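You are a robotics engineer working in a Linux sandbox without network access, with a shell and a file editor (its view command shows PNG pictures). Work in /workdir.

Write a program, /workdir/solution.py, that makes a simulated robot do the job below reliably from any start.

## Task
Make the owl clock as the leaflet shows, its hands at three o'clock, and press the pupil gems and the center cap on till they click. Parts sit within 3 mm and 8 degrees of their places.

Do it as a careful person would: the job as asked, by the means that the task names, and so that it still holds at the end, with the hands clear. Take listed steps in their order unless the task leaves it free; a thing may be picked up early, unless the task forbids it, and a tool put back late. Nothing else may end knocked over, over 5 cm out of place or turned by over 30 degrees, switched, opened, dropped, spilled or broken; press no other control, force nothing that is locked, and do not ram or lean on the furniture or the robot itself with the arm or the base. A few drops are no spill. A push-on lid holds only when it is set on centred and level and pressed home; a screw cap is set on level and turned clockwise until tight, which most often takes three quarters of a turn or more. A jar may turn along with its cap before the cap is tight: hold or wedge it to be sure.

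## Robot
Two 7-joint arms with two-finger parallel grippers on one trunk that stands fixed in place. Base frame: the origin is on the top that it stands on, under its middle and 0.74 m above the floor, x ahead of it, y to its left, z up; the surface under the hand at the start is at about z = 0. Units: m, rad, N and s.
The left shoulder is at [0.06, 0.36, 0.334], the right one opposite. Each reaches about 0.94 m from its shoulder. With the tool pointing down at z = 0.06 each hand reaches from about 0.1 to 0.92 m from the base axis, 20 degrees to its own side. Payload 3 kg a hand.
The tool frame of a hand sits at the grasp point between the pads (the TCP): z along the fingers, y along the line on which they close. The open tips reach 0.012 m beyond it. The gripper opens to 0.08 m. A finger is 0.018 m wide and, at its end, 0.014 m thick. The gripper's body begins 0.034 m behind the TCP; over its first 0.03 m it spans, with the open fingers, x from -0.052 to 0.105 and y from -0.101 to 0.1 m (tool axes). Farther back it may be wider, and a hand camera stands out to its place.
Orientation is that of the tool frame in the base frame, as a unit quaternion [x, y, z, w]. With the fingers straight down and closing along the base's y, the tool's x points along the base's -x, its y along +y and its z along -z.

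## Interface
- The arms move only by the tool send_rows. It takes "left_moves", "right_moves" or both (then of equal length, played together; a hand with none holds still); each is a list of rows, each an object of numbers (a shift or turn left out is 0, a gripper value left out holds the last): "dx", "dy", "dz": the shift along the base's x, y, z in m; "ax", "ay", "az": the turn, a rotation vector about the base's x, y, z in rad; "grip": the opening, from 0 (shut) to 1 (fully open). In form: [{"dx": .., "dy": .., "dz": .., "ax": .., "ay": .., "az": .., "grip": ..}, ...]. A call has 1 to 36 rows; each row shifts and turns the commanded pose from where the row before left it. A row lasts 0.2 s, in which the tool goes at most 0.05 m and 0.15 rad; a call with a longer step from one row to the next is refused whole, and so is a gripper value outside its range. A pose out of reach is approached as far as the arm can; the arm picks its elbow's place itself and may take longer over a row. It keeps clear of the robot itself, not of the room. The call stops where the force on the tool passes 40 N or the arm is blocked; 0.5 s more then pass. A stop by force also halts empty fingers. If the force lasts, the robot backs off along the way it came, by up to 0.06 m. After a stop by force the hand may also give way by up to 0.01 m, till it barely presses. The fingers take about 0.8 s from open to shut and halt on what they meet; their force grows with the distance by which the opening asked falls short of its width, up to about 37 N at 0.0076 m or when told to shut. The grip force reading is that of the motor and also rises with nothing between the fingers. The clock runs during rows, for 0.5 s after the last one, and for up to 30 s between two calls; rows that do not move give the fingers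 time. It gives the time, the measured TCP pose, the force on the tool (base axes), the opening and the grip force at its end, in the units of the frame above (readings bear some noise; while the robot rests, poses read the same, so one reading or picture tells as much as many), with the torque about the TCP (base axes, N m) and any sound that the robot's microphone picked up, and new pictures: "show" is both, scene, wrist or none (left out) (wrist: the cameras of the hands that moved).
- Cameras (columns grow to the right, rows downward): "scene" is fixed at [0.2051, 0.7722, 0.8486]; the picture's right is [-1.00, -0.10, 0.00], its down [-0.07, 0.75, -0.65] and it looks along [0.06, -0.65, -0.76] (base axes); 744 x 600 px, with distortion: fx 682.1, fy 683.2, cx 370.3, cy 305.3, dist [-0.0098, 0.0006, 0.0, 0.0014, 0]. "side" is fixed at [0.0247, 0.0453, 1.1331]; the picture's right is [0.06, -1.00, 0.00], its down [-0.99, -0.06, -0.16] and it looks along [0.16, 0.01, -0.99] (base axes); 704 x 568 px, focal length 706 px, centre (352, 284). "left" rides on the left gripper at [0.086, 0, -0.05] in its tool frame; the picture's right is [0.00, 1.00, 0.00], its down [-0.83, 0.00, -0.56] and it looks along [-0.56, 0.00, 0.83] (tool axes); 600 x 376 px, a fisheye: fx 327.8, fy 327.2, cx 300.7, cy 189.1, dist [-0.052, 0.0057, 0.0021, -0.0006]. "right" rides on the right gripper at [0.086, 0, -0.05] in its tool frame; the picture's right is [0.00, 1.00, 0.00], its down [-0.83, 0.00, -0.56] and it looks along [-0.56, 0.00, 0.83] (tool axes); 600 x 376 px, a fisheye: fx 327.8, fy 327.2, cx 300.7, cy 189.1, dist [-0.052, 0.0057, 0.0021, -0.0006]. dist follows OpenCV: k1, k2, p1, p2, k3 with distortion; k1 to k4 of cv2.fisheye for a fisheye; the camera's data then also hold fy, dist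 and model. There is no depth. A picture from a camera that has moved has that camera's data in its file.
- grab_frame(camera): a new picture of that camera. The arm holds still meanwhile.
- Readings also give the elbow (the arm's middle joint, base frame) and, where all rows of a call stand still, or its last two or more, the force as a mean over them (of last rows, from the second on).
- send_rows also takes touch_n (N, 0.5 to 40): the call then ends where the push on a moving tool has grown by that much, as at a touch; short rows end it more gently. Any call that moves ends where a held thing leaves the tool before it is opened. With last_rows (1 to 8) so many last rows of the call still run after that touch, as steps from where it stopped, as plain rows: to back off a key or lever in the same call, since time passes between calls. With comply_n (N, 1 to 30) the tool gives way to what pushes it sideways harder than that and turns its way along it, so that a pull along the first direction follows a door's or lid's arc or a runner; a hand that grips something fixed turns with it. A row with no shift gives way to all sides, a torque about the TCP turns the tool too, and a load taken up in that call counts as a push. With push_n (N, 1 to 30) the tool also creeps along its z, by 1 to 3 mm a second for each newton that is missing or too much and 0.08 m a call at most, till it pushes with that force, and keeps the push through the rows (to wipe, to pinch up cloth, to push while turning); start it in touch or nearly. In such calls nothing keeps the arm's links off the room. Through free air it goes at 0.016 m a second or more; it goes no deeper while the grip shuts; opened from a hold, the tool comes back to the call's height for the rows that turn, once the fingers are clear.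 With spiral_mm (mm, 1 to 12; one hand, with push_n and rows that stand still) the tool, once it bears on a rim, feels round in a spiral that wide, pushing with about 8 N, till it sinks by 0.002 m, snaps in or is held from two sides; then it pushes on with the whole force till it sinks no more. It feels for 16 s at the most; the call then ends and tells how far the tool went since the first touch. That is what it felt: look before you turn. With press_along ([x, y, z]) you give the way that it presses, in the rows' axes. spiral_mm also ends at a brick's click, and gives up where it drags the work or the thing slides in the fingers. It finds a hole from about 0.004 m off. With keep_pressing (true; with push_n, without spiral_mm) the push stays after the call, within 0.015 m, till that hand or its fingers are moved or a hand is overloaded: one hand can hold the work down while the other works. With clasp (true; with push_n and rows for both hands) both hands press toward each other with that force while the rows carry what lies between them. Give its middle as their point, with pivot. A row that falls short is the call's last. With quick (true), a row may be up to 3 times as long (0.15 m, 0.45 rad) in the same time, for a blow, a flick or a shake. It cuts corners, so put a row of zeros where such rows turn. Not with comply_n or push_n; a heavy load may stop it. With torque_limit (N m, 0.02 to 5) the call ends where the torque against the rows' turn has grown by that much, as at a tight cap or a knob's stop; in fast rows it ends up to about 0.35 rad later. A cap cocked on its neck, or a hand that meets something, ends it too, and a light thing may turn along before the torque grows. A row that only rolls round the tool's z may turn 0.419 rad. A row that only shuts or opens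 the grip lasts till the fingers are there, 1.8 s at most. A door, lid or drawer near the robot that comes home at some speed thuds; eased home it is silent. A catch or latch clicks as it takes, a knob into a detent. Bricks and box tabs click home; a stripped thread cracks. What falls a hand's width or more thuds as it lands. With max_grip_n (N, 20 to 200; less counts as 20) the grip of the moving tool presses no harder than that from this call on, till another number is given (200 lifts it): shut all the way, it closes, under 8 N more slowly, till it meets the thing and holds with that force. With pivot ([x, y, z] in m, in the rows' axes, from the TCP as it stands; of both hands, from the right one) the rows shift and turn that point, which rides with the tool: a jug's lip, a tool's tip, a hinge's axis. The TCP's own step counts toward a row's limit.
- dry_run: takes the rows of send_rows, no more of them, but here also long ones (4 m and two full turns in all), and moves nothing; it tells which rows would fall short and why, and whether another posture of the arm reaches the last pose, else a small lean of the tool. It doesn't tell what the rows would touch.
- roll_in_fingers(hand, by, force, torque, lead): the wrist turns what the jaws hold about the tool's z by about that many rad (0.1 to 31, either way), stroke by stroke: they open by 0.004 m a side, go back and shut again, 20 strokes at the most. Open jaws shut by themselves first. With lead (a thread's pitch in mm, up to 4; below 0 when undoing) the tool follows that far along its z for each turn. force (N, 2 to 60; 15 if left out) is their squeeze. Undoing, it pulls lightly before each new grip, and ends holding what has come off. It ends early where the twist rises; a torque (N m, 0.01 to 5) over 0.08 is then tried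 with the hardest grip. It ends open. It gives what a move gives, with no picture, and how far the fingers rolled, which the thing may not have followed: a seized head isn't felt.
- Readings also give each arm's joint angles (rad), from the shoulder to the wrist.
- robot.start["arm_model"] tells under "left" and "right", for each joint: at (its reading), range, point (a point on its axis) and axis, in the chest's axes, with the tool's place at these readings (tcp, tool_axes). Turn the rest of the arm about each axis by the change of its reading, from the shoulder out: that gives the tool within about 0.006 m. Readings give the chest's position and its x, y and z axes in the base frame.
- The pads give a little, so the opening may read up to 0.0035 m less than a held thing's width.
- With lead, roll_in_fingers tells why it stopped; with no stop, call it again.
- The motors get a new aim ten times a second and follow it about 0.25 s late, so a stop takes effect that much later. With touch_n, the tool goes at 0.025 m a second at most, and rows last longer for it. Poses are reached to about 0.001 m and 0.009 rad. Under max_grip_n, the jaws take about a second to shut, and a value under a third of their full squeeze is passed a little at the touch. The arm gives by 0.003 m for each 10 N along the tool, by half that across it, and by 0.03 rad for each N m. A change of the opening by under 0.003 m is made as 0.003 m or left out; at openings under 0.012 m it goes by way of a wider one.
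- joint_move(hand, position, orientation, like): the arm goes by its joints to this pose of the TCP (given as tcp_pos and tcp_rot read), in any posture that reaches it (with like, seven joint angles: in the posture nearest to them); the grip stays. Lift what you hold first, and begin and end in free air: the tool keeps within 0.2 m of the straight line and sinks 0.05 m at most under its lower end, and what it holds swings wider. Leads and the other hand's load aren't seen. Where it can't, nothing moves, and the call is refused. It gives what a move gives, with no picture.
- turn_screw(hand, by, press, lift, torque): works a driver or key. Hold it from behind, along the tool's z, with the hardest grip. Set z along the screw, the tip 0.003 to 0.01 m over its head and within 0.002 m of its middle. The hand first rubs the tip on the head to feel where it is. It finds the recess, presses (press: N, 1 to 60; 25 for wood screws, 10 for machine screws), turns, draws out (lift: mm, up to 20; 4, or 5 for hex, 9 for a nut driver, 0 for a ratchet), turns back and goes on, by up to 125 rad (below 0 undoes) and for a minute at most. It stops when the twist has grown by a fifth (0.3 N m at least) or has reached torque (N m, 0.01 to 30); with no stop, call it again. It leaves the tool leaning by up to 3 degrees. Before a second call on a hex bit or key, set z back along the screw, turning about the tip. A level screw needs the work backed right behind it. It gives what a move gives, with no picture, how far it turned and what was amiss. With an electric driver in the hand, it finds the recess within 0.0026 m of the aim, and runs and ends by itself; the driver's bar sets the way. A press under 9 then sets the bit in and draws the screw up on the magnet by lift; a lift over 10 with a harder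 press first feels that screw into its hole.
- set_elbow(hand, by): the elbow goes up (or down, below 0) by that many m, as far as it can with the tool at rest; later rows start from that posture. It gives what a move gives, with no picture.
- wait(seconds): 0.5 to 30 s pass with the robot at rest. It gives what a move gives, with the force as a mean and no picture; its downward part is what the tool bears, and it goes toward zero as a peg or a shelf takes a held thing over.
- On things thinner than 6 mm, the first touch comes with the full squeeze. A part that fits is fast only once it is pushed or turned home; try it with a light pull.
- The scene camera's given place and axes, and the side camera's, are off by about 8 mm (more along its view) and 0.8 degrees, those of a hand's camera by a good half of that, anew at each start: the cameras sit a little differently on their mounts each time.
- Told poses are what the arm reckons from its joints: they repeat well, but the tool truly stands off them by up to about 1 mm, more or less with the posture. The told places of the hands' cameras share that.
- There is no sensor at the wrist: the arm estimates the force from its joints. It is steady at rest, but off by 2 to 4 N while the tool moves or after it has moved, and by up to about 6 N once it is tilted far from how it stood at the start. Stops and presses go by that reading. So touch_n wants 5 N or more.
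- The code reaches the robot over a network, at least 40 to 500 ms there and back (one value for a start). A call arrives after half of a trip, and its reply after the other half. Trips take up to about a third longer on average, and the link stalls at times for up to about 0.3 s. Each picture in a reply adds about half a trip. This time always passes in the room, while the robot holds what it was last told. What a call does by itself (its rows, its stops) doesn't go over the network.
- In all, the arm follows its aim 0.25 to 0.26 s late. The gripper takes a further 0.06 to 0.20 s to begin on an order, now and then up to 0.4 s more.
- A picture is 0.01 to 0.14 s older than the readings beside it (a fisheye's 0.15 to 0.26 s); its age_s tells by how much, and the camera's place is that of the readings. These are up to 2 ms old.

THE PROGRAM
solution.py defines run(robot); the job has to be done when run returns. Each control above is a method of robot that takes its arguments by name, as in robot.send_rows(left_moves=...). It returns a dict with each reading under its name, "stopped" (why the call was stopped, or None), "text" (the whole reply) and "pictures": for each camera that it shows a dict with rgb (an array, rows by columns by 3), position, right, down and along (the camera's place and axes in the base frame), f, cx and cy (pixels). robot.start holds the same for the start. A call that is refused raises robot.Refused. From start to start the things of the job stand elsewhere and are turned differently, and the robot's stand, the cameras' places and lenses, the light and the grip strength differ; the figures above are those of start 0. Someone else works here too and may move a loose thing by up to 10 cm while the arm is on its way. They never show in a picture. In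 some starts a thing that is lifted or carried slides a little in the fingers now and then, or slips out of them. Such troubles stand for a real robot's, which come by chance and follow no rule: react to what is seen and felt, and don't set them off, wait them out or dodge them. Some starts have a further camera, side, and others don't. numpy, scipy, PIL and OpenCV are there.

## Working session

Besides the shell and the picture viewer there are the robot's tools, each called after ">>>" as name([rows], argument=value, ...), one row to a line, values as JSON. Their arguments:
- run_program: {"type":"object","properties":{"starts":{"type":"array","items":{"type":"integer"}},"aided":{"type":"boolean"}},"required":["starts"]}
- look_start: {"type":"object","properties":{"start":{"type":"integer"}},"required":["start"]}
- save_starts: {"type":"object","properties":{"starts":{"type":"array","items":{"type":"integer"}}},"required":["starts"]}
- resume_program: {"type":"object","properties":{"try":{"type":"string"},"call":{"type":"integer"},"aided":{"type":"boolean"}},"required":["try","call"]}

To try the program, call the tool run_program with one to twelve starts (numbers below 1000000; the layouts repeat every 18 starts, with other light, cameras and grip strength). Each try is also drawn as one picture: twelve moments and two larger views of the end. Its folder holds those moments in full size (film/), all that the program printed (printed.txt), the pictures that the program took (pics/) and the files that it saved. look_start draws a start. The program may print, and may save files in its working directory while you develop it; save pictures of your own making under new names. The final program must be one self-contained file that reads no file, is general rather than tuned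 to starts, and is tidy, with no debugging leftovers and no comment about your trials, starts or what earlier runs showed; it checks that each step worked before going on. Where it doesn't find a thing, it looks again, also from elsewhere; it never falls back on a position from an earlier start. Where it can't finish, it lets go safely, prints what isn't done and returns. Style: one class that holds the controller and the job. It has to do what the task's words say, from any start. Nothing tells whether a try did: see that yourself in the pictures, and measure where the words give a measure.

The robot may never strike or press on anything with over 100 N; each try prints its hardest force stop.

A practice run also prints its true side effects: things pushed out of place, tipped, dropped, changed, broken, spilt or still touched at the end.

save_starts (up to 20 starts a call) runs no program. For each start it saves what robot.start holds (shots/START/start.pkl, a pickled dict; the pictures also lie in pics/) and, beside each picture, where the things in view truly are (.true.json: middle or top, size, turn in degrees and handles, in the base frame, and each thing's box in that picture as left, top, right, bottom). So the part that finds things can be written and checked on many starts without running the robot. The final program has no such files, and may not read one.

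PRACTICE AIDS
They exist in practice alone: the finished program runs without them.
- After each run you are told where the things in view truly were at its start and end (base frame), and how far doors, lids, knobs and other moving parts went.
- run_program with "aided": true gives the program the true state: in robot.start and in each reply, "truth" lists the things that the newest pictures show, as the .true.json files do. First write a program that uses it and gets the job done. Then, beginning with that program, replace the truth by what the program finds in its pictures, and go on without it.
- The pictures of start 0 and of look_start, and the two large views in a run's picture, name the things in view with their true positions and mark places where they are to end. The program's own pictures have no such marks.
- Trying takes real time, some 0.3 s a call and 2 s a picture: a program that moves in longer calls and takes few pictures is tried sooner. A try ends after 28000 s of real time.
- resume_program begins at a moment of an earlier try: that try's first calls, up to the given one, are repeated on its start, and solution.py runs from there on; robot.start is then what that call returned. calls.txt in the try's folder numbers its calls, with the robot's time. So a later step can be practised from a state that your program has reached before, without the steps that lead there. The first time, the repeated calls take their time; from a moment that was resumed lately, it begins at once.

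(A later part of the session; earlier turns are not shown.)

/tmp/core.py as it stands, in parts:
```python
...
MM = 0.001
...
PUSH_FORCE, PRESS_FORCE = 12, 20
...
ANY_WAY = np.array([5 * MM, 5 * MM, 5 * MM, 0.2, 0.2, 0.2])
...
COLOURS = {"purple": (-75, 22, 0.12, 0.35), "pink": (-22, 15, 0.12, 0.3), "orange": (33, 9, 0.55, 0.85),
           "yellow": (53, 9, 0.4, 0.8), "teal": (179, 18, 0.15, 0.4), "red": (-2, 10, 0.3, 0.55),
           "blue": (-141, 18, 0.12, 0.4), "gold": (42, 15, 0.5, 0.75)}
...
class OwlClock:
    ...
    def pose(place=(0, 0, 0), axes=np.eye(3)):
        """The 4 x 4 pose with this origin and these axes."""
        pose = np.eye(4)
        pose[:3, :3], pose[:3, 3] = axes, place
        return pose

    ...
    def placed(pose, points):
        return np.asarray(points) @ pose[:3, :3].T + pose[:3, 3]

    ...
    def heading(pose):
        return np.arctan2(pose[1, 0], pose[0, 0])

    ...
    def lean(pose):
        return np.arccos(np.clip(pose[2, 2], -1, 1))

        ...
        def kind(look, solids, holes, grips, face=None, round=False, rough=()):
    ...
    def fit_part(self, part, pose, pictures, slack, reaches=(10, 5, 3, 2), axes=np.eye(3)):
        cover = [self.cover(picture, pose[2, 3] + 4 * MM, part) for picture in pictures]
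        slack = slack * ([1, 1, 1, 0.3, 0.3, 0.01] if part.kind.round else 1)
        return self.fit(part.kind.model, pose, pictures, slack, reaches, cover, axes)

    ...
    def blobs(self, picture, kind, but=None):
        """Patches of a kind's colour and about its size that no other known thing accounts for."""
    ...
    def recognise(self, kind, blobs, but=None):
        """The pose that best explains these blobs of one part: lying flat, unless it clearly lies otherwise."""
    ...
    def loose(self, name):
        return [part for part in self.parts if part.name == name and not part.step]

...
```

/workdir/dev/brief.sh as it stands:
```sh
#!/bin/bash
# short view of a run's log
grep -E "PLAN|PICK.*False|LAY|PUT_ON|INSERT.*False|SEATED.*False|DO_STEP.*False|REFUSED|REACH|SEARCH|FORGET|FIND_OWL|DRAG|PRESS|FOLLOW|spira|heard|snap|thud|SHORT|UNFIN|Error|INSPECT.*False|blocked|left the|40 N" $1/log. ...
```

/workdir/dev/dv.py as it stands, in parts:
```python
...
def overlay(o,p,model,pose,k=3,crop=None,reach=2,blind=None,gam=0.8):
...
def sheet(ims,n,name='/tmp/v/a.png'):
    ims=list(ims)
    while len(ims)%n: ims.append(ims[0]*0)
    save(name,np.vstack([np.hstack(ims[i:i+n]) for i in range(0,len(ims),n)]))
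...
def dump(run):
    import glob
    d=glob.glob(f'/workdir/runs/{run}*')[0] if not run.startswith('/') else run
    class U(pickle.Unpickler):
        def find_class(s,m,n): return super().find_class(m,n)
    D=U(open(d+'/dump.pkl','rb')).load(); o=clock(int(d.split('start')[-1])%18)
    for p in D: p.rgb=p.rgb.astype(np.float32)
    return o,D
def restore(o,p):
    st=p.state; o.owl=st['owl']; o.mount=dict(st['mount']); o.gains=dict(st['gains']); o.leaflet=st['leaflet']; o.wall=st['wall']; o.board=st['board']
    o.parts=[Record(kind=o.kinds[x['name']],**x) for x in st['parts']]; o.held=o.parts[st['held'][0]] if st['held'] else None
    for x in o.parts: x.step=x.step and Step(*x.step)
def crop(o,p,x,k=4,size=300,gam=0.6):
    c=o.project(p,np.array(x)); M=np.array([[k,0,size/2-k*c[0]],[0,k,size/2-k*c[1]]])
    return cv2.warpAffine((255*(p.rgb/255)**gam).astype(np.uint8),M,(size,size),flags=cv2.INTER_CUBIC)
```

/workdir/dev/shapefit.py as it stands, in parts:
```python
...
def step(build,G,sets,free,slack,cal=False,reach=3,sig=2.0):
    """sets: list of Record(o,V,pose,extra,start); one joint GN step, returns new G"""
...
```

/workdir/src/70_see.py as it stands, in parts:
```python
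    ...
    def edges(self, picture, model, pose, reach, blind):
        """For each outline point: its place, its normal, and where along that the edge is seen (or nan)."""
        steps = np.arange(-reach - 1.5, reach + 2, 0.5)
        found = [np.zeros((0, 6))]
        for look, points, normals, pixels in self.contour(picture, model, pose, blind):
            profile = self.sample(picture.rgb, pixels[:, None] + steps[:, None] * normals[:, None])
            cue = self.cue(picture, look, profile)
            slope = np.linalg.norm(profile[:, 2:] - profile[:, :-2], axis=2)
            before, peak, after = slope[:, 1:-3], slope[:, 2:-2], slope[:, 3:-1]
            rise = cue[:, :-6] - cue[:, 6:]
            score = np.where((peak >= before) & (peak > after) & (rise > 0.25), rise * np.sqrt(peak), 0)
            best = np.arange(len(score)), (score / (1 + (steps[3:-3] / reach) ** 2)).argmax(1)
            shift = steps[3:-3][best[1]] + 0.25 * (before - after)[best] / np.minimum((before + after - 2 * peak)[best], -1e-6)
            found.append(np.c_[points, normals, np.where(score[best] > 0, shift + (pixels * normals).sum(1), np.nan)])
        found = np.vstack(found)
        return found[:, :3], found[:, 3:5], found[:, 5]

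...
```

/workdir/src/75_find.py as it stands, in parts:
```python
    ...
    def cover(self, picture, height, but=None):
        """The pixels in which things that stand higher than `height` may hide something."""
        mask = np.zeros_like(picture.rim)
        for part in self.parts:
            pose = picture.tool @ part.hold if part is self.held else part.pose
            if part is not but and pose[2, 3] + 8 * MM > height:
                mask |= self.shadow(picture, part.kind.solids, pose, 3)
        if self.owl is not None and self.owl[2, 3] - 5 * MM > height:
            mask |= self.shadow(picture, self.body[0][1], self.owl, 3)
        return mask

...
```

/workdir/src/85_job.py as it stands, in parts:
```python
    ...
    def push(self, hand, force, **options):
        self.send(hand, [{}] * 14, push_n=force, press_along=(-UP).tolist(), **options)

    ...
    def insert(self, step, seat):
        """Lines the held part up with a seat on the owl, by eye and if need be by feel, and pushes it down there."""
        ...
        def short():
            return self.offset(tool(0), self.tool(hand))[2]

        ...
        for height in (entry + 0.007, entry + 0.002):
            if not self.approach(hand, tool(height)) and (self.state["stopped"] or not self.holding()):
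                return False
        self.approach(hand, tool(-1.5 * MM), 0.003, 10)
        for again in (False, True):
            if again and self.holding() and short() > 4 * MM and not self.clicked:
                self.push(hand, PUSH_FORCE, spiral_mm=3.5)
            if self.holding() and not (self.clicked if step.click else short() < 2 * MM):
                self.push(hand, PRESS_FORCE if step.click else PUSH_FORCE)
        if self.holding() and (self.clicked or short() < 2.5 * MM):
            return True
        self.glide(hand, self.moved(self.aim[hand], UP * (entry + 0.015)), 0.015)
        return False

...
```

```bash
cd /workdir && dev/brief.sh runs/011_start1 140 | grep -v "PUT_ON.*True\|snap"; echo; dev/brief.sh runs/011_start5 140| grep -v "PUT_ON.*True\|snap"; grep -h -A1 REFUSED runs/011*/log.txt | grep from | cut -c1-150
```

```text
 8 #5 FIND_OWL .. -> pic0
 91 #52 PLAN wing[293.5 233.4 8.3] h-166 l0 -> way(right True tot0.6 g0.5 w33 at[286. 231. 24.] z[0.0, -0.0, -1.0] yaw-166)
 123 #72 FOLLOW_HOLD pic19 -> True
 144 #89 PLAN wing[ 383.4 -282.4 8.3] h-15 l0 -> way(left True tot0.6 g0.5 w33 at[ 391. -285. 24.] z[-0.0, -0.0, -1.0] yaw-15)
 198 #129 PLAN foot[123.8 18.8 0.2] h-175 l0 -> way(left False tot3.3 g0.6 w36 at[131. 19. 15.] z[0.0, -0.0, -1.0] yaw-175)
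 228 #149 FOLLOW_HOLD pic37 -> True
 239 #157 LAY foot -> None
 250 #165 PLAN foot[189. 269. 9.7] h-76 l0 -> way(right True tot2.8 g1.5 w36 at[188. 271. 26.] z[-0.07, 0.29, -0.96] yaw104)
 286 #188 FOLLOW_HOLD pic45 -> True
 312 #205 PLAN foot[ 328.7 -275.4 8.7] h-23 l0 -> way(left True tot0.6 g0.5 w36 at[ 326. -274. 24.] z[0.0, 0.0, -1.0] yaw157)
 345 #228 FOLLOW_HOLD pic54 -> True
 366 #245 PLAN beak[ 320.2 -168.9 8.9] h20 l0 -> way(left True tot0.6 g0.5 w23 at[ 325. -167. 24.] z[0.0, -0.0, -1.0] yaw20)
 412 #282 PLAN yellow eye[ 400.5 -193.8 9. ] h25 l0 -> way(left True tot0.6 g0.5 w52 at[ 401. -194. 24.] z[-0.0, -0.0, -1.0] yaw-65)
 456 #319 PLAN teal eye[400.1 156.1 8.6] h60 l0 -> way(left True tot0.6 g0.5 w52 at[400. 156. 24.] z[-0.0, -0.0, -1.0] yaw-53)
 500 #356 PLAN gem[310.1 126.1 8.7] h119 l0 -> way(right True tot0.5 g0.5 w18 at[310. 126. 24.] z[-0.0, 0.0, -1.0] yaw74)
 554 #397 PLAN gem[273.5 148.3 8.3] h155 l0 -> way(right True tot0.6 g0.5 w18 at[274. 148. 24.] z[0.0, -0.0, -1.0] yaw65)
 606 #437 PLAN hour hand[ 158.6 -185.1 7.4] h-95 l88 TILTED -> way(left False tot2.3 g1.2 w18 at[ 147. -183. 17.] z[-0.01, -0.14, -0.99] yaw
 652 #467 LAY hour hand -> None
 662 #474 PLAN hour hand[328.7 220.6 8.8] h-138 l0 -> way(right True tot0.6 g0.5 w18 at[329. 221. 24.] z[-0.0, 0.0, -1.0] yaw42)
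 728 #519 PLAN minute hand[ 252.9 -271.5 8.6] h-82 l0 -> way(left True tot1.5 g1.2 w18 at[ 253. -272. 25.] z[-0.14, 0.04, -0.99] yaw165)
 791 #564 PLAN cap[ 348.7 -210.7 8.7] h8 l0 -> way(left True tot0.6 g0.5 w16 at[ 349. -211. 24.] z[-0.0, -0.0, -1.0] yaw-60)
 818 #587 FOLLOW_HOLD pic136 -> True
 829 #592 send l False push_=12 spira=3.5 z68.9 [0. 0. 0.] [0. 0. 0.] F[-1.6 0.6 -0.5] w14.2
 841 #602 SEATED foot[216.6 11.2 33.8] h1 l0 -> False
 841 #602 SEATED foot[217.4 -48.8 33.7] h1 l0 -> False
 847 #605 UNFINISHED -> ..

 10 #5 FIND_OWL .. -> pic0
 90 #51 PLAN wing[434.8 334.7 8.6] h179 l0 -> way(right True tot0.6 g0.5 w33 at[427. 335. 23.] z[-0.0, -0.0, -1.0] yaw-1)
 138 #89 PLAN wing[ 378.4 -237. 8.6] h-67 l0 -> way(left True tot0.6 g0.5 w33 at[ 381. -244. 23.] z[0.0, 0.0, -1.0] yaw-67)
 187 #129 PLAN foot[139.3 242.9 0.6] h49 l0 -> way(right True tot2.7 g1.5 w23 at[137. 240. 17.] z[-0.22, 0.19, -0.96] yaw139)
 200 #135 PICK foot[139.3 242.9 0.6] h49 l0 -> False
 211 #142 PLAN foot[140.3 242.5 0.1] h49 l0 -> way(right True tot5.7 g1.5 w23 at[138. 239. 17.] z[-0.22, 0.19, -0.96] yaw139)
 217 #145 PICK foot[140.3 242.5 0.1] h49 l0 -> False
 230 #153 PLAN foot[140.3 242.4 -0.2] h49 l0 -> way(right False tot4.4 g2.5 w30 at[138. 239. 16.] z[-0.28, 0.11, -0.96] yaw159)
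 249 #169 PICK foot[140.1 242.2 -0.2] h49 l0 -> False
 252 #172 FOLLOW_HOLD pic41 -> True
 262 #180 LAY foot -> None
 271 #187 PLAN foot[313.9 -64.7 9. ] h44 l0 -> way(right True tot0.0 g0.0 w36 at[312. -67. 23.] z[0.0, -0.0, -1.0] yaw44)
 307 #220 REFUSED joint_move it found no way there; nothing moved 
 307 #221 REFUSED joint_move it found no way there; nothing moved 
 307 #222 REFUSED joint_move it found no way there; nothing moved 
 307 #222 REACH way(right tot1.5 g0.0 w0 at[ 83. 203. 115.] z[-0.6, 0.25, -0.76] yaw-23) -> False
 319 #230 PLAN foot[ 38. 224. -0.2] h36 l0 -> way(right True tot3.9 g1.5 w23 at[ 35. 221. 16.] z[-0.18, 0.24, -0.96] yaw126)
 327 #232 REFUSED joint_move it found no way there; nothing moved 
 327 #233 REFUSED joint_move it found no way there; nothing moved 
 327 #234 REFUSED joint_move it found no way there; nothing moved 
 327 #234 REACH way(right True tot3.9 g1.5 w23 at[ 35. 221. 16.] z[-0.18, 0.24, -0.96] yaw126) -> False
 327 #234 PICK foot[ 38. 224. -0.2] h36 l0 -> False
 332 #238 REFUSED joint_move it found no way there; nothing moved 
 332 #239 REFUSED joint_move it found no way there; nothing moved 
 332 #240 REFUSED joint_move it found no way there; nothing moved 
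 332 #240 REACH way(right tot2.7 g0.0 w0 at[ 54. 204. 115.] z[-0.07, 0.07, -1.0] yaw135) -> False
 338 #243 PLAN foot[ 38.2 223.9 0.2] h36 l0 -> way(right False tot4.8 g2.2 w30 at[ 35. 221. 16.] z[-0.04, 0.14, -0.99] yaw107)
 347 #246 PICK foot[ 38.2 223.9 0.2] h36 l0 -> False
 358 #254 PLAN foot[ 38. 224. -0.1] h36 l0 -> way(right False tot4.6 g2.2 w37 at[ 35. 222. 15.] z[0.02, 0.15, -0.99] yaw81)
 370 #258 PICK foot[ 38. 224. -0.1] h36 l0 -> False
 382 #266 REFUSED joint_move it found no way there; nothing moved 
 382 #267 REFUSED joint_move it found no way there; nothing moved 
 382 #268 REFUSED joint_move it found no way there; nothing moved 
 382 #268 REACH way(right tot3.1 g0.0 w0 at[ 46. 198. 115.] z[-0.04, 0.09, -1.0] yaw112) -> False
 385 #271 PLAN foot[ 38. 223.9 -0. ] h36 l0 -> way(right False tot5.0 g2.6 w23 at[ 36. 220. 18.] z[-0.38, 0.52, -0.76] yaw-54)
 421 #293 REFUSED joint_move it found no way there; nothing moved 
 424 #295 REFUSED joint_move it found no way there; nothing moved 
 424 #296 REFUSED joint_move it found no way there; nothing moved 
 424 #296 REACH way(right tot0.9 g0.5 w0 at[315. -68. 28.] z[-0.46, 0.46, -0.76] yaw-45) -> False
 424 #297 REFUSED joint_move it found no way there; nothing moved 
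 424 #298 REFUSED joint_move it found no way there; nothing moved 
 424 #299 REFUSED joint_move it found no way there; nothing moved 
 424 #299 REACH way(right tot0.9 g0.7 w0 at[ 334. -194. 28.] z[-0.6, -0.25, -0.76] yaw22) -> False
 424 #300 REFUSED joint_move it found no way there; nothing moved 
 424 #301 REFUSED joint_move it found no way there; nothing moved 
 424 #302 REFUSED joint_move it found no way there; nothing moved 
 424 #302 REACH way(right tot0.9 g0.4 w0 at[313. -67. 28.] z[-0.25, 0.6, -0.76] yaw-68) -> False
 424 #303 REFUSED joint_move it found no way there; nothing moved 
 424 #304 REFUSED joint_move it found no way there; nothing moved 
 424 #305 REFUSED joint_move it found no way there; nothing moved 
 424 #305 REACH way(right tot0.9 g0.8 w0 at[ 335. -193. 28.] z[-0.46, -0.46, -0.76] yaw45) -> False
 435 #309 FOLLOW_HOLD pic64 -> True
 442 #312 LAY foot -> None
 453 #320 PLAN foot[ 329.7 -190.6 9. ] h41 l0 -> way(left True tot0.1 g0.0 w36 at[ 327. -193. 23.] z[0.0, -0.0, -1.0] yaw-139)
 503 #360 PLAN beak[ 361. -115.6 8.7] h-92 l0 -> way(left True tot0.6 g0.5 w24 at[ 361. -121. 23.] z[0.0, -0.0, -1.0] yaw-92)
 544 #397 PLAN yellow eye[428.2 -72.2 8.8] h36 l0 -> way(left True tot0.0 g0.0 w52 at[428. -72. 23.] z[0.0, 0.0, -1.0] yaw-31)
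 586 #434 PLAN teal eye[423.1 255.6 8.7] h60 l0 -> way(right True tot0.6 g0.5 w52 at[423. 256. 23.] z[0.0, -0.0, -1.0] yaw38)
 616 #457 FOLLOW_HOLD pic98 -> True
 635 #474 PLAN gem[309.5 224.4 8.9] h143 l0 -> way(right True tot0.1 g0.0 w18 at[309. 224. 23.] z[0.0, -0.0, -1.0] yaw76)
 683 #512 PLAN gem[271.7 268.6 8.6] h62 l0 -> way(right True tot1.4 g0.5 w18 at[272. 269. 23.] z[0.0, 0.0, -1.0] yaw129)
 731 #550 PLAN hour hand[187.8 -47.3 9. ] h-168 l0 -> way(left True tot0.1 g0.0 w18 at[188. -47. 23.] z[-0.0, 0.0, -1.0] yaw-168)
 784 #593 PLAN minute hand[ 165.9 -145.9 9. ] h138 l18 TILTED -> way(left False tot0.7 g0.5 w18 at[ 165. -146. 24.] z[-0.0, 0.02, -1.0] yaw-
 815 #612 FOLLOW_HOLD pic135 -> True
 824 #620 LAY minute hand -> None
 833 #627 PLAN minute hand[394.2 -77.6 8.6] h-23 l0 -> way(left True tot0.6 g0.5 w18 at[394. -78. 23.] z[0.0, 0.0, -1.0] yaw-0)
 879 #667 PLAN cap[ 319.1 -125.1 8.5] h15 l0 -> way(left True tot0.6 g0.5 w16 at[ 319. -125. 23.] z[-0.0, -0.0, -1.0] yaw-53)
 904 #690 FOLLOW_HOLD pic154 -> True
 923 #704 SEATED gem[396.5 110.3 42.1] h-1 l0 -> False
 923 #704 SEATED foot[213.2 49.4 33. ] h-1 l0 -> False
 929 #707 SEATED foot[213.5 50. 33.7] h-1 l0 -> False
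 935 #710 UNFINISHED -> ..
   from [0.84, 0.32, 0.57, 2.22, 0.87, 0.7, 1.07] to [0.86, 0.47, 0.57, 2.21, 0.89, 0.58, 0.98] right
   from [0.84, 0.32, 0.57, 2.22, 0.87, 0.7, 1.07] to [0.86, 0.47, 0.57, 2.21, 0.89, 0.58, 0.98] right
   from [0.84, 0.32, 0.57, 2.22, 0.87, 0.7, 1.07] to [0.86, 0.47, 0.57, 2.21, 0.89, 0.58, 0.98] right
   from [1.33, 0.26, 0.27, 2.27, 0.28, 0.39, -0.87] to [1.35, 0.4, 0.26, 2.26, 0.29, 0.26, -0.9] right
   from [1.33, 0.26, 0.27, 2.27, 0.28, 0.39, -0.87] to [1.35, 0.4, 0.26, 2.26, 0.29, 0.26, -0.9] right
   from [1.33, 0.26, 0.27, 2.27, 0.28, 0.39, -0.87] to [1.35, 0.4, 0.26, 2.26, 0.29, 0.26, -0.9] right
   from [0.95, 0.26, 0.56, 2.37, 1.38, 0.4, 0.97] to [1.4, 0.37, 0.17, 2.23, 0.02, 0.48, -0.82] right
   from [0.95, 0.26, 0.56, 2.37, 1.38, 0.4, 0.97] to [1.4, 0.37, 0.17, 2.23, 0.02, 0.48, -0.82] right
   from [0.95, 0.26, 0.56, 2.37, 1.38, 0.4, 0.97] to [1.4, 0.37, 0.17, 2.23, 0.02, 0.48, -0.82] right
   from [1.5, 0.18, -0.13, 2.19, 0.12, 0.7, -0.68] to [1.69, 0.35, -0.09, 2.26, 0.16, 0.44, -0.49] right
   from [1.5, 0.18, -0.13, 2.19, 0.12, 0.7, -0.68] to [1.69, 0.35, -0.09, 2.26, 0.16, 0.44, -0.49] right
   from [1.5, 0.18, -0.13, 2.19, 0.12, 0.7, -0.68] to [1.69, 0.35, -0.09, 2.26, 0.16, 0.44, -0.49] right
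   from [0.79, 0.71, 0.55, 2.03, -1.96, -0.26, -2.17] to [-0.01, 0.72, 0.81, 2.47, -1.76, -0.48, 0.71] right
   from [0.51, 0.02, 0.59, 2.6, -1.13, -0.48, -2.69] to [-0.04, 0.14, 0.89, 2.63, -0.18, 0.09, -0.98] right
   from [0.51, 0.02, 0.59, 2.6, -1.13, -0.48, -2.69] to [-0.04, 0.14, 0.89, 2.63, -0.18, 0.09, -0.98] right
   from [0.51, 0.02, 0.59, 2.6, -1.13, -0.48, -2.69] to [0.85, 0.12, -0.04, 2.54, -0.46, 0.36, -1.37] right
   from [0.51, 0.02, 0.59, 2.6, -1.13, -0.48, -2.69] to [0.85, 0.12, -0.04, 2.54, -0.46, 0.36, -1.37] right
   from [0.51, 0.02, 0.59, 2.6, -1.13, -0.48, -2.69] to [0.85, 0.12, -0.04, 2.54, -0.46, 0.36, -1.37] right
   from [0.51, 0.02, 0.59, 2.6, -1.13, -0.48, -2.69] to [0.14, 0.04, 0.77, 2.67, 0.13, 0.08, -1.04] right
   from [0.51, 0.02, 0.59, 2.6, -1.13, -0.48, -2.69] to [0.14, 0.04, 0.77, 2.67, 0.13, 0.08, -1.04] right
   from [0.51, 0.02, 0.59, 2.6, -1.13, -0.48, -2.69] to [0.14, 0.04, 0.77, 2.67, 0.13, 0.08, -1.04] right
   from [0.51, 0.02, 0.59, 2.6, -1.13, -0.48, -2.69] to [0.86, 0.11, 0.0, 2.55, -0.57, 0.35, -1.44] right
   from [0.51, 0.02, 0.59, 2.6, -1.13, -0.48, -2.69] to [0.86, 0.11, 0.0, 2.55, -0.57, 0.35, -1.44] right
   from [0.51, 0.02, 0.59, 2.6, -1.13, -0.48, -2.69] to [0.86, 0.11, 0.0, 2.55, -0.57, 0.35, -1.44] right
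```

```bash
cd /workdir && rm -f /tmp/v/a.png && cat > /tmp/t.py <<'EOF'
import sys; sys.path.insert(0,'/workdir/dev')
from dv import *
o,D=dump('011_start8')
sheet([cv2.resize(D[i].rgb.astype(np.uint8),None,fx=0.8,fy=0.8) for i in (0,1,2,3,4,5)],3)
EOF
python /tmp/t.py
```

```text
(no output)
```

View /tmp/v/a.png

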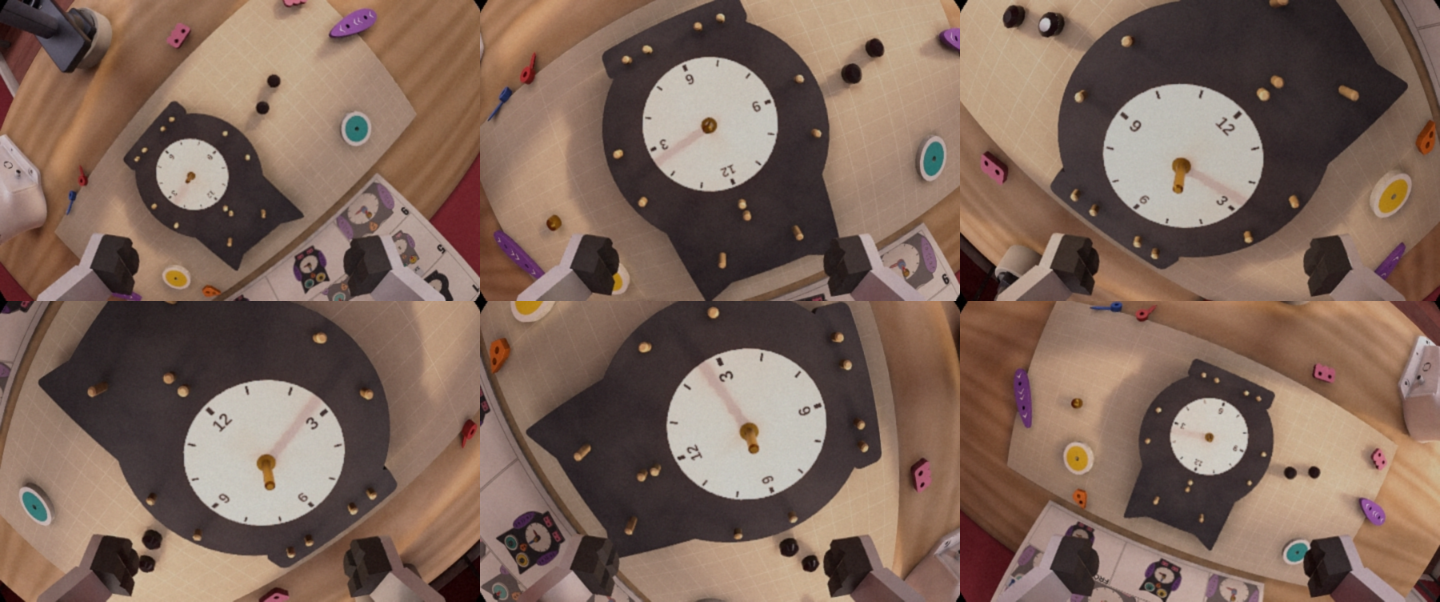

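```bash
cd /workdir && sed -i 's/if self.owl is not None and self.owl\[2, 3\] - 5 \* MM > height:/if DIAL_TOP - 5 * MM > height:/' src/75_find.py && grep -n "DIAL_TOP - 5" src/75_find.py; grep -n -B12 -A12 "40 N" runs/011_start1/log.txt | sed -e 's/  */ /g' | cut -c1-160 | head -60; grep -n "40 N\|passed" runs/011_start1/calls.txt | head
```

```text
36:        if DIAL_TOP - 5 * MM > height:
268- 523 #371 send r True grip z23.6 [-0. 0.1 -0.1] [ 0. -0. -0.2] F[-1.1 -0.1 1.1] w17.1
269- 524 #373 fit pick dark [89] s1.00 n48 [-0.1 -0.2 -0. ] [ 0. 0. -0.]
270- 524 #373 fit pick dark [89] s1.00 n48 [ 0.2 -0. -0.1] [-0. 0.6 -0. ]
271- 527 #375 PICK gem[310.2 124.7 8.9] h119 l0 -> True
272- 532 #379 fit follow_hold dark [90] s0.94 n45 [-0.1 0.2 0.7] [0. 0.4 0. ]
273- 532 #379 fit insert owl [90] s0.98 n259 [-0.2 -0.3 -0.1] [-0. 0. -0.1]
274- 535 #382 fit follow_hold dark [91] s1.00 n48 [-0.2 0.2 0.5] [ 0. 0.4 -0. ]
275- 535 #382 fit insert owl [90, 91] s0.98 n493 [ 0.1 -0.2 -0.1] [-0. 0. 0.]
276- 536 #383 send r True touch=12 z72.6 [ 0.6 1. -0.3] [ 0.2 -0. 0. ] F[-0.7 -0.1 0.2] w17.1
277- 537 #384 send r True touch=12 z68.0 [-1. -0.2 0.1] [0.1 0.1 0. ] F[-0.8 -0.7 -0.1] w17.1
278- 537 #385 REPLY send_rows stopped in row 3 (right hand): the force on the tool changed by as much as was asked; the 
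279- 538 #385 send r False touch=10 z64.9 [ 0.1 -0.1 9.2] [0.1 0.1 0. ] F[-0.7 -1.2 -0.3] w17.1
280: 538 #386 REPLY send_rows stopped in row 4 (right hand): the force on the tool passed its limit at 40 N (the reading snap
281- 540 #386 send r False push_=20 z58.0 [0. 0. 0.] [0. 0. 0.] F[0.5 0.3 0.5] w17.1
282- 540 #386 INSERT gem -> True
283- 541 #387 send r True grip z57.9 [-0.1 0. -0.1] [0. 0. 0.] F[0.4 0.1 0.3] w28.1
284- 542 #388 PUT_ON gem -> True
285- 543 #390 fit seated owl [92] s0.99 n269 [ 0.6 0.3 -0.2] [-0. 0. 0.1]
286- 543 #390 fit seated dark [92] s0.91 n61 [-0.1 0. -0.2] [0. 0. 0.]
287- 543 #390 SEATED gem[399.3 14.3 43.3] h45 l0 -> True
288- 543 #390 DO_STEP gem -> True
289- 554 #397 RECOGNISE -> fit s1.00 True
290- 554 #397 INSPECT gem[273.5 148.3 8.3] h155 l0 -> True
291- 554 #397 PLAN gem[273.5 148.3 8.3] h155 l0 -> way(right True tot0.6 g0.5 w18 at[274. 148. 24.] z[0.0, -0.0, -1.0] yaw65)
292- 558 #399 send r True grip z114.8 [-0.2 0.1 -0.2] [-0.1 0.2 -0. ] F[-0.2 -0.7 -0.4] w28.1
```

```bash
cd /workdir && awk '/DO_STEP hour/{c++} c>=1' runs/011_start17/log.txt | sed -e 's/  */ /g' | cut -c1-170 | grep -v "fit keep\|fit fit_owl" | head -60
```

```text
 770 #489 DO_STEP hour hand -> True
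 776 #493 fit seated owl [119] s0.99 n340 [0.4 0.2 0.2] [-0.1 -0.1 0. ]
 776 #493 fit seated red [119] s0.90 n105 [-0.3 0. -1.2] [ 0.3 0.5 -0.1]
 776 #493 SEATED hour hand[296.3 75.8 35. ] h-91 l0 -> True
 776 #493 POINT hour hand[296.3 75.8 35. ] h-91 l0 -> None
 790 #500 RECOGNISE -> fit s0.67 False
 798 #504 RECOGNISE -> fit s0.80 False
 798 #504 INSPECT minute hand[ 262.4 -261.3 9.4] h-11 l94 TILTED -> True
 798 #504 PLAN minute hand[ 262.4 -261.3 9.4] h-11 l94 TILTED -> way(left False tot2.6 g2.2 w18 at[ 262. -273. 18.] z[-0.14, -0.13, -0.98] yaw80)
 807 #506 send l True grip z114.8 [-0. 0.2 -0.2] [-0. -0.2 0.2] F[ 0. 1.3 -0.6] w27.1
 810 #509 fit pick blue [123] s0.53 n79 [ 0.3 0.4 -0.2] [-1.2 0.5 -1.2]
 812 #510 send l True touch=12 z42.9 [-0.1 0.6 -0.1] [-0.3 -0.1 0.1] F[ 0.7 1.2 -0.3] w27.1
 814 #512 fit pick blue [123, 124] s0.49 n165 [-1.2 -0.1 0.5] [-0.1 -1.7 0.2]
 814 #512 PICK minute hand[ 262. -261.5 9.8] h-10 l94 TILTED -> False
 832 #520 RECOGNISE -> fit s0.65 False
 837 #523 RECOGNISE -> fit s0.50 False
 845 #527 RECOGNISE -> fit s0.69 False
 845 #527 FORGET minute hand[ 262. -261.5 9.8] h-10 l94 TILTED -> None
 845 #527 INSPECT minute hand[ 262. -261.5 9.8] h-10 l94 TILTED -> False
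 852 #530 fit spot_owl owl [129] s0.25 n49 [ 0.6 -1.3 0.7] [ 0.1 -0. 0.8]
 852 #530 RECOGNISE -> fit s0.20 True
 869 #539 RECOGNISE -> fit s0.21 True
 894 #552 RECOGNISE -> fit s0.35 True
 909 #559 RECOGNISE -> fit s0.44 True
 909 #559 SEARCH minute hand -> None
 920 #565 RECOGNISE -> fit s0.82 False
 920 #565 INSPECT minute hand[ 262. -262.2 8.1] h-10 l89 TILTED -> True
 920 #565 PLAN minute hand[ 262. -262.2 8.1] h-10 l89 TILTED -> way(left False tot2.8 g1.2 w18 at[ 262. -274. 18.] z[-0.15, 0.03, -0.99] yaw80)
 930 #567 send l True grip z115.4 [-0.1 0.5 0.4] [-0. 0.2 0.2] F[-1.7 1.5 0.5] w27.1
 933 #570 fit pick blue [139] s0.53 n84 [-1.5 0.4 -0.4] [-0.9 -1.6 -0. ]
 936 #571 send l True touch=12 z42.0 [ 0.3 -0.2 -0.2] [-0.1 0.1 0.1] F[-1.2 -0.5 -0.6] w27.1
 937 #573 fit pick blue [139, 140] s0.43 n153 [-1.9 -0.1 0.6] [-1.2 -6.1 0.3]
 937 #573 PICK minute hand[ 261.9 -260.6 8.5] h-10 l90 TILTED -> False
 952 #580 RECOGNISE -> fit s0.49 False
 959 #584 RECOGNISE -> fit s0.75 False
 959 #584 INSPECT minute hand[ 260. -263.1 3.4] h-9 l90 TILTED -> True
 959 #584 PLAN minute hand[ 260. -263.1 3.4] h-9 l90 TILTED -> None
 959 #584 DRAG minute hand[ 260. -263.1 3.4] h-9 l90 TILTED -> False
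 972 #590 RECOGNISE -> fit s0.80 False
 972 #590 INSPECT minute hand[ 258.7 -262.1 2.6] h-10 l89 TILTED -> True
 972 #590 PLAN minute hand[ 258.7 -262.1 2.6] h-10 l89 TILTED -> None
 972 #590 DRAG minute hand[ 258.7 -262.1 2.6] h-10 l89 TILTED -> False
 984 #596 RECOGNISE -> fit s0.75 False
 984 #596 fit spot_owl owl [147] s0.25 n25 [-4.9 4.4 1.5] [ 0. -0.1 7.9]
 984 #596 INSPECT minute hand[ 262.1 -261.5 9. ] h-11 l93 TILTED -> True
 984 #596 PLAN minute hand[ 262.1 -261.5 9. ] h-11 l93 TILTED -> way(left False tot2.6 g1.6 w18 at[ 258. -272. 18.] z[0.15, -0.03, -0.99] yaw78)
 990 #598 send l True grip z114.8 [ 0.3 -0.1 -0.2] [-0. 0.1 -0. ] F[-1.2 0.4 0.5] w27.1
 993 #601 fit pick blue [148] s0.49 n74 [-0.2 -0.1 -0. ] [-0.8 1. 0. ]
 993 #601 PICK minute hand[ 262.1 -261.5 9. ] h-11 l93 TILTED -> False
1007 #608 RECOGNISE -> fit s0.68 False
1007 #608 INSPECT minute hand[ 261.9 -261.4 9.8] h-10 l92 TILTED -> True
1007 #608 PLAN minute hand[ 261.9 -261.4 9.8] h-10 l92 TILTED -> way(left False tot1.6 g1.2 w18 at[ 262. -273. 18.] z[-0.16, 0.03, -0.99] yaw80)
1017 #610 send l True grip z115.1 [-0.1 0.3 0.1] [-0.2 -0.3 0.2] F[-1.4 0.6 -0.2] w27.1
1020 #613 fit pick blue [151] s0.52 n82 [-1.2 -0.3 0.9] [-1.6 -3. -0.2]
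1023 #614 send l True touch=12 z40.6 [ 0.4 0. -0.2] [-0.2 0.2 0.3] F[ 1.1 -0.5 -0.9] w27.1
1024 #616 fit pick blue [151, 152] s0.44 n156 [-0.6 -0.2 1.5] [ 0.2 -4.5 1. ]
1024 #616 PICK minute hand[ 262.3 -260.3 8.8] h-10 l95 TILTED -> False
1037 #624 RECOGNISE -> fit s0.49 False
1045 #627 RECOGNISE -> fit s0.81 False
1045 #627 INSPECT minute hand[ 260.9 -261.5 6.1] h-11 l90 TILTED -> True
```

```bash
cd /workdir && rm -f /tmp/v/a.png && cat > /tmp/t.py <<'EOF'
import sys; sys.path.insert(0,'/workdir/dev')
from dv import *
o,D=dump('011_start17')
restore(o,D[123]); part=o.loose('minute hand')[0]
print(part.pose)
ims=[]
for i in (120,121,122,123,124,125,126,127):
    ims.append(crop(o,D[i],part.pose[:3,3]+[0.015,0,0],3,330))
for i in (120,121,122,123):
    ims.append(overlay(o,D[i],part.kind.model,part.pose,3,330,gam=0.6))
sheet(ims,4)
print([t for t in D[123].truth if 'minute' in t['name']])
EOF
python /tmp/t.py
```

```text
[[ 0.97  0.16 -0.2   0.26]
 [-0.19 -0.11 -0.98 -0.26]
 [-0.17  0.98 -0.08  0.01]
 [ 0.    0.    0.    1.  ]]
[{'name': 'minute hand', 'centre': [0.279, -0.269, 0.006], 'size': [0.018, 0.053, 0.009], 'yaw': 170.0, 'tilt': 90, 'foot_top_z': [-0.007, 0.019]}]
```

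View /tmp/v/a.png

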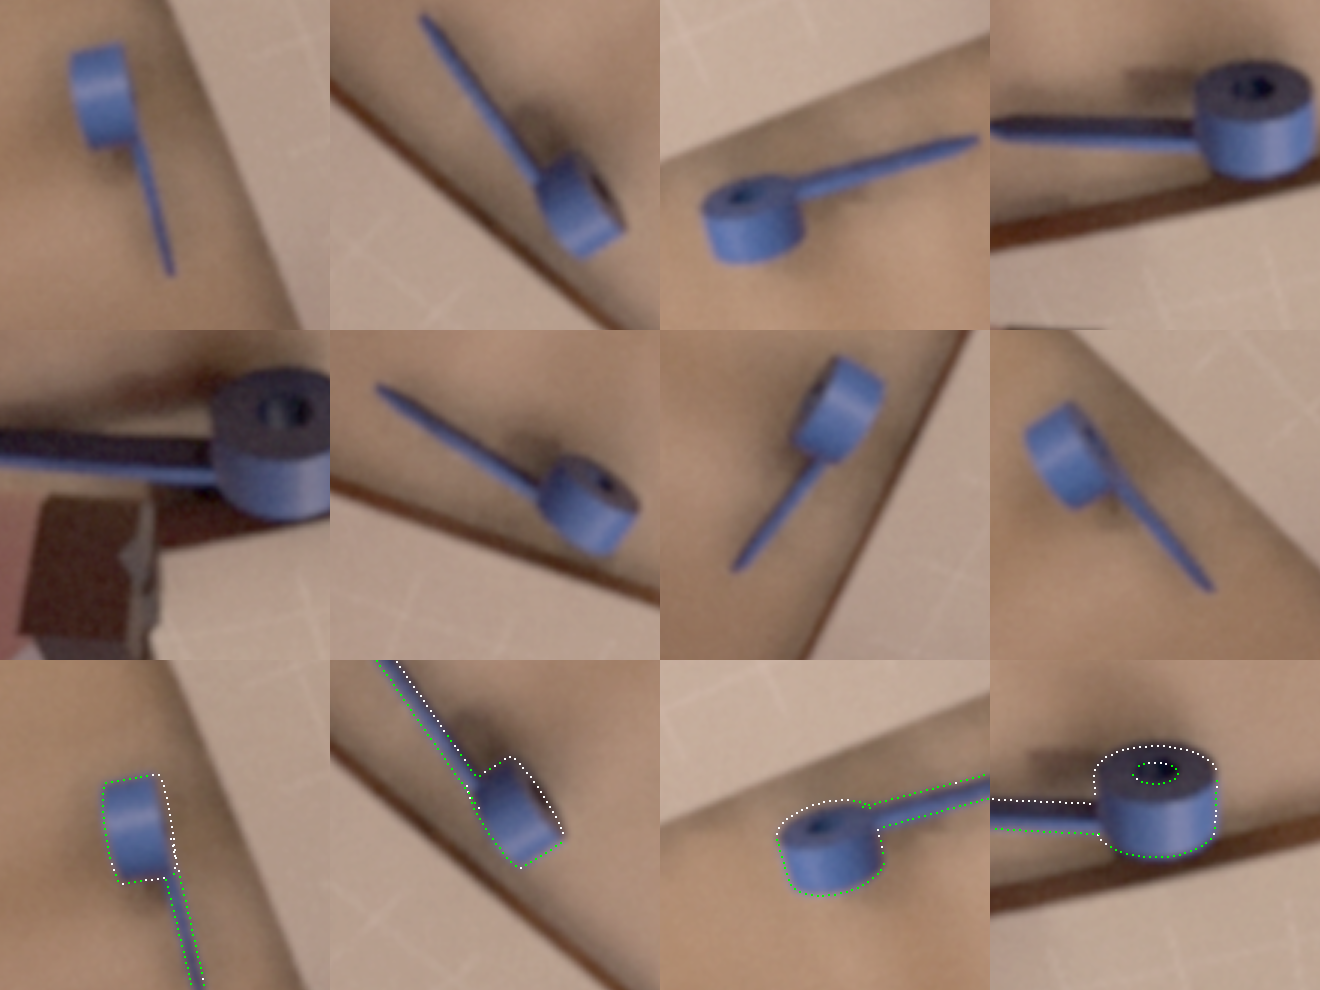

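```bash
cd /workdir && python - <<'EOF'
def sub(f,a,b):
    s=open(f).read(); assert s.count(a)==1,(f,a,s.count(a)); open(f,'w').write(s.replace(a,b))
sub('src/70_see.py','''            cue = self.cue(picture, look, profile)
''','''            cue = self.cue(picture, look, profile)
            if look in COLOURS and self.lean(pose) > 0.6:
                shade = self.cue(picture, "dark", profile)
                cue = np.maximum(cue, np.clip(1.5 * (shade - shade.min(1, keepdims=True)) - 0.5, 0, 0.9))
''')
sub('src/85_job.py','''                self.push(hand, PRESS_FORCE if step.click else PUSH_FORCE)
''','''                self.push(hand, PRESS_FORCE if step.click and short() < 4.5 * MM else PUSH_FORCE)
''')
EOF
cat > /tmp/t.py <<'EOF'
import sys; sys.path.insert(0,'/workdir/dev')
from dv import *
o,D=dump('011_start17')
restore(o,D[123]); part=o.loose('minute hand')[0]; P0=part.pose
ins=[p for p in D[120:] if p.by=='look']
for a,b in zip(ins,ins[1:]):
    B=[sorted(o.blobs(p,part.kind,part),key=lambda x:np.linalg.norm(x.place-P0[:3,3]))[:1] for p in (a,b)]
    if B[0] and B[1] and b.n==a.n+1 and np.arccos(a.told[:3,2]@b.told[:3,2])>0.3:
        f=o.recognise(part.kind,B[0]+B[1],part); print(a.n,b.n,'%.2f'%f.support,f.pose[:3,3]*1e3,np.degrees([o.heading(f.pose),o.lean(f.pose)]),'low %.1f'%(o.placed(f.pose,part.kind.skin)[:,2].min()*1e3))
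for p in D[120:]:
    if p.by=='pick':
        f=o.fit_part(part,P0,[p],ANY_WAY*[1,1,0.4,0.15,0.15,1],(12,6,3,2)); print(p.n,'%.2f'%f.support,f.pose[:3,3]*1e3,end=' | ')
EOF
python /tmp/t.py
```

```text
120 121 0.80 [ 261.04 -261.4     6.21] [-10.2   88.72] low -3.7
121 122 0.89 [ 262.15 -261.73    8.28] [-10.73  90.01] low -0.9
125 126 0.88 [ 262.05 -261.43    8.33] [-10.89  89.42] low -0.7
126 127 0.70 [ 261.73 -261.64    8.81] [-10.81  89.78] low -0.3
127 128 0.81 [ 261.38 -262.39    7.27] [-10.28  89.38] low -1.7
135 136 0.96 [ 262.51 -261.93    8.31] [-10.04  88.91] low -0.7
136 137 0.91 [ 262.04 -262.18    7.84] [-10.51  87.67] low -1.6
137 138 0.89 [ 262.03 -262.18    8.12] [-10.52  89.2 ] low -0.9
141 142 0.74 [ 260.95 -261.66    7.84] [-10.46  89.03] low -1.4
142 143 0.80 [ 260.43 -262.87    4.28] [-9.63 90.07] low -4.7
143 144 0.93 [ 261.36 -262.17    6.74] [-10.24  89.17] low -2.3
144 145 0.80 [ 260.11 -262.1     4.67] [-10.55  88.56] low -7.4
146 147 0.73 [ 260.29 -261.42    7.88] [-10.57  89.66] low -1.5
149 150 0.81 [ 261.37 -261.8     9.54] [-10.21  88.3 ] low 0.0
153 154 0.81 [ 261.62 -261.74    9.44] [-10.55  88.82] low 0.3
154 155 0.80 [ 261.43 -261.52    7.1 ] [-10.56  90.09] low -1.9
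158 159 0.92 [ 262.05 -261.78    8.38] [-10.6   89.89] low -0.7
162 163 0.73 [ 261.44 -261.65    8.75] [-10.57  89.64] low -0.4
163 164 0.77 [ 261.22 -262.34    7.1 ] [-10.28  89.37] low -1.9
166 167 0.72 [ 261.02 -261.77    9.82] [-10.56  88.67] low 0.4
170 171 0.65 [ 259.4  -261.21    9.13] [-10.42  87.74] low -1.0
171 172 0.95 [ 261.98 -262.14    7.82] [-10.26  89.73] low -1.2
175 176 0.72 [ 260.79 -261.67    7.64] [-10.5   89.56] low -1.5
176 177 0.94 [ 262.43 -262.74    6.82] [-9.88 89.34] low -2.2
180 181 0.68 [ 259.96 -260.57    6.83] [-10.89  90.57] low -2.3
181 182 0.95 [ 262.31 -261.66    8.68] [-10.92  90.76] low -0.5
123 0.85 [ 261.87 -261.43    8.77] | 124 0.67 [ 261.92 -261.53    8.89] | 139 0.79 [ 262.06 -261.      8.6 ] | 140 0.65 [ 262.1  -260.99    8.55] | 148 0.79 [ 262.34 -261.05    8.09] | 151 0.78 [ 262.17 -261.13    8.47] | 152 0.67 [ 262.11 -261.01    8.69] | 156 0.79 [ 262.12 -261.33    8.55] | 157 0.65 [ 262.09 -261.26    8.75] | 160 0.84 [ 262.06 -261.42    8.95] | 161 0.66 [ 261.98 -261.1     8.68] | 165 0.79 [ 262.07 -260.77    8.04] | 168 0.78 [ 262.13 -261.14    8.39] | 169 0.68 [ 261.97 -260.75    8.77] | 173 0.81 [ 262.02 -261.09    8.59] | 174 0.66 [ 261.9  -260.93    8.61] | 178 0.83 [ 262.07 -261.1     8.31] | 179 0.65 [ 262.35 -261.05    8.54] | 183 0.78 [ 262.01 -261.4     8.54] | 
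```

```bash
cd /workdir && awk '$1>=187 && $1<=252 || $1>=338 && $1<=442' runs/011_start5/log.txt | sed -e 's/  */ /g' | cut -c1-200 | grep -v "fit keep\|fit fit_owl\|REFUSED\|RECOG\|INSPECT\|REACH"; grep -n "^ *13[3-5]\b\|^ *24[56]\b" runs/011_start5/calls.txt | cut -c1-250
```

```text
 187 #129 PLAN foot[139.3 242.9 0.6] h49 l0 -> way(right True tot2.7 g1.5 w23 at[137. 240. 17.] z[-0.22, 0.19, -0.96] yaw139)
 199 #134 send r True grip z114.5 [ 0.1 0.1 -0.5] [0.2 0.1 0.1] F[1.3 0.6 1.2] w33.3
 200 #135 send r False z94.3 [-0.3 0.3 17.3] [0.2 0.1 0.1] F[ 1.3 -0.2 0.7] w33.3
 200 #135 PICK foot[139.3 242.9 0.6] h49 l0 -> False
 211 #142 PLAN foot[140.3 242.5 0.1] h49 l0 -> way(right True tot5.7 g1.5 w23 at[138. 239. 17.] z[-0.22, 0.19, -0.96] yaw139)
 216 #144 send r True grip z114.8 [ 0.2 0.1 -0.2] [-0.1 0.1 0. ] F[ 1.7 -0.7 1.7] w33.3
 217 #145 send r False z92.1 [ 0.1 0.1 15.6] [-0.1 0.1 0.2] F[1.1 0.2 1.6] w33.3
 217 #145 PICK foot[140.3 242.5 0.1] h49 l0 -> False
 230 #153 PLAN foot[140.3 242.4 -0.2] h49 l0 -> way(right False tot4.4 g2.5 w30 at[138. 239. 16.] z[-0.28, 0.11, -0.96] yaw159)
 235 #155 send r True grip z114.9 [ 0.5 0. -0.1] [0.1 0.1 0.1] F[1.6 0.2 0.7] w39.3
 237 #158 fit pick pink [37] s0.95 n167 [-0.1 0.2 -0.1] [ 0.1 -0. 0.2]
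 240 #159 send r True touch=12 z41.3 [-0.5 0.1 -0.1] [-0. 0.1 0.3] F[1.1 0.6 1.7] w39.3
 241 #161 fit pick pink [37, 38] s0.90 n330 [-0. -0. -0.] [ 0.1 -0. 0.1]
 243 #162 send r True touch=12 z16.1 [-0.2 0.4 -0.2] [ 0. -0. 0.2] F[0.9 0.9 0.8] w39.3
 244 #164 fit pick pink [37, 38, 39] s0.82 n460 [-0. 0.1 0. ] [0.1 0. 0. ]
 244 #164 fit pick pink [39] s0.65 n129 [-0.1 0.1 0. ] [-0.1 0.1 -0.2]
 245 #165 send r True grip z16.6 [0. 0.4 0.3] [0.1 0.1 0.2] F[0.7 0.4 1.5] w22.2
 246 #167 fit pick pink [40] s0.47 n76 [ 3. -0.9 -0.9] [-3.2 0.6 -9.6]
 246 #167 fit pick pink [40] s0.49 n80 [ 0.8 0. -0.5] [-0.3 0.2 -0.4]
 249 #169 PICK foot[140.1 242.2 -0.2] h49 l0 -> False
 252 #172 fit follow_hold pink [41] s0.73 n120 [ 0.9 -0.2 1.9] [ 1. 0.6 -1.9]
 252 #172 FOLLOW_HOLD pic41 -> True
 338 #243 PLAN foot[ 38.2 223.9 0.2] h36 l0 -> way(right False tot4.8 g2.2 w30 at[ 35. 221. 16.] z[-0.04, 0.14, -0.99] yaw107)
 346 #245 send r True grip z114.9 [-0.4 -0.2 -0.1] [-0.1 -0.1 0.1] F[ 2.3 -0.7 0.8] w39.6
 347 #246 send r False z101.7 [-0.3 0. 26. ] [-0.1 -0.1 0.1] F[ 1. -0.2 1. ] w39.6
 347 #246 PICK foot[ 38.2 223.9 0.2] h36 l0 -> False
 358 #254 PLAN foot[ 38. 224. -0.1] h36 l0 -> way(right False tot4.6 g2.2 w37 at[ 35. 222. 15.] z[0.02, 0.15, -0.99] yaw81)
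 369 #257 send r True grip z115.1 [ 0.4 -0. 0.1] [0.1 0. 0.2] F[1. 0.9 2.1] w46.5
 370 #258 send r False z101.6 [ 0.2 0.1 26.3] [0.1 0. 0.3] F[ 1.8 -0.3 2.3] w46.5
 370 #258 PICK foot[ 38. 224. -0.1] h36 l0 -> False
 385 #271 PLAN foot[ 38. 223.9 -0. ] h36 l0 -> way(right False tot5.0 g2.6 w23 at[ 36. 220. 18.] z[-0.38, 0.52, -0.76] yaw-54)
 407 #278 send r True grip z114.4 [-0.2 0. -0.6] [-0.3 -0. -0. ] F[ 1.5 -0.2 1.5] w33.6
 409 #281 fit pick pink [60] s0.88 n135 [-0.2 -0. -0.1] [ 0. -0. -0.]
 411 #282 send r True touch=12 z42.8 [-0.1 -0.3 0. ] [-0.1 -0. -0.1] F[2.1 0.6 1. ] w33.6
 412 #284 fit pick pink [60, 61] s0.93 n321 [-0.1 0. 0.1] [ 0. 0. -0.1]
 414 #285 send r True touch=12 z17.9 [-0.1 0.6 0.2] [-0.3 -0. -0.1] F[2.6 1.5 0.5] w33.6
 415 #287 fit pick pink [60, 61, 62] s0.94 n524 [-0.3 -0. 0.2] [ 0.1 0. -0.1]
 415 #287 fit pick pink [62] s0.94 n202 [-0.1 -0.1 -0.1] [-0.1 0.1 -0.1]
 417 #288 send r True grip z17.9 [-0. 0.5 0.2] [-0.3 -0. -0.1] F[2.6 1.5 0.5] w21.9
 418 #290 fit pick pink [63] s0.95 n132 [-0.1 -0.5 -0. ] [-0.2 0.1 0.1]
 418 #290 fit pick pink [63] s0.96 n135 [ 0. 0. -0.] [-0.1 0. -0.1]
 421 #292 PICK foot[ 38.1 223.6 -0.4] h36 l0 -> True
 435 #309 fit follow_hold pink [64] s0.79 n120 [0.7 0.1 1.9] [-2.2 -1.6 2.2]
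 435 #309 FOLLOW_HOLD pic64 -> True
 435 #310 REPLY send_rows stopped in row 6 (right hand): the force on the tool changed by as much as was asked; the 
 440 #310 send r False touch=8 z27.3 [-0. -0.2 15. ] [ 0.1 0.1 -0.2] F[ 0.6 -0.6 2.6] w21.6
 441 #311 send r True grip z27.2 [-0.1 0. -0.1] [0. 0. 0.] F[ 0.5 -0.4 1.9] w32.7
 442 #312 LAY foot -> None
133:133 198.3 s joint_move
134:134 199.3 s send_rows
135:135 200.1 s send_rows
245:245 358.6 s grab_frame
246:246 366.2 s joint_move
```

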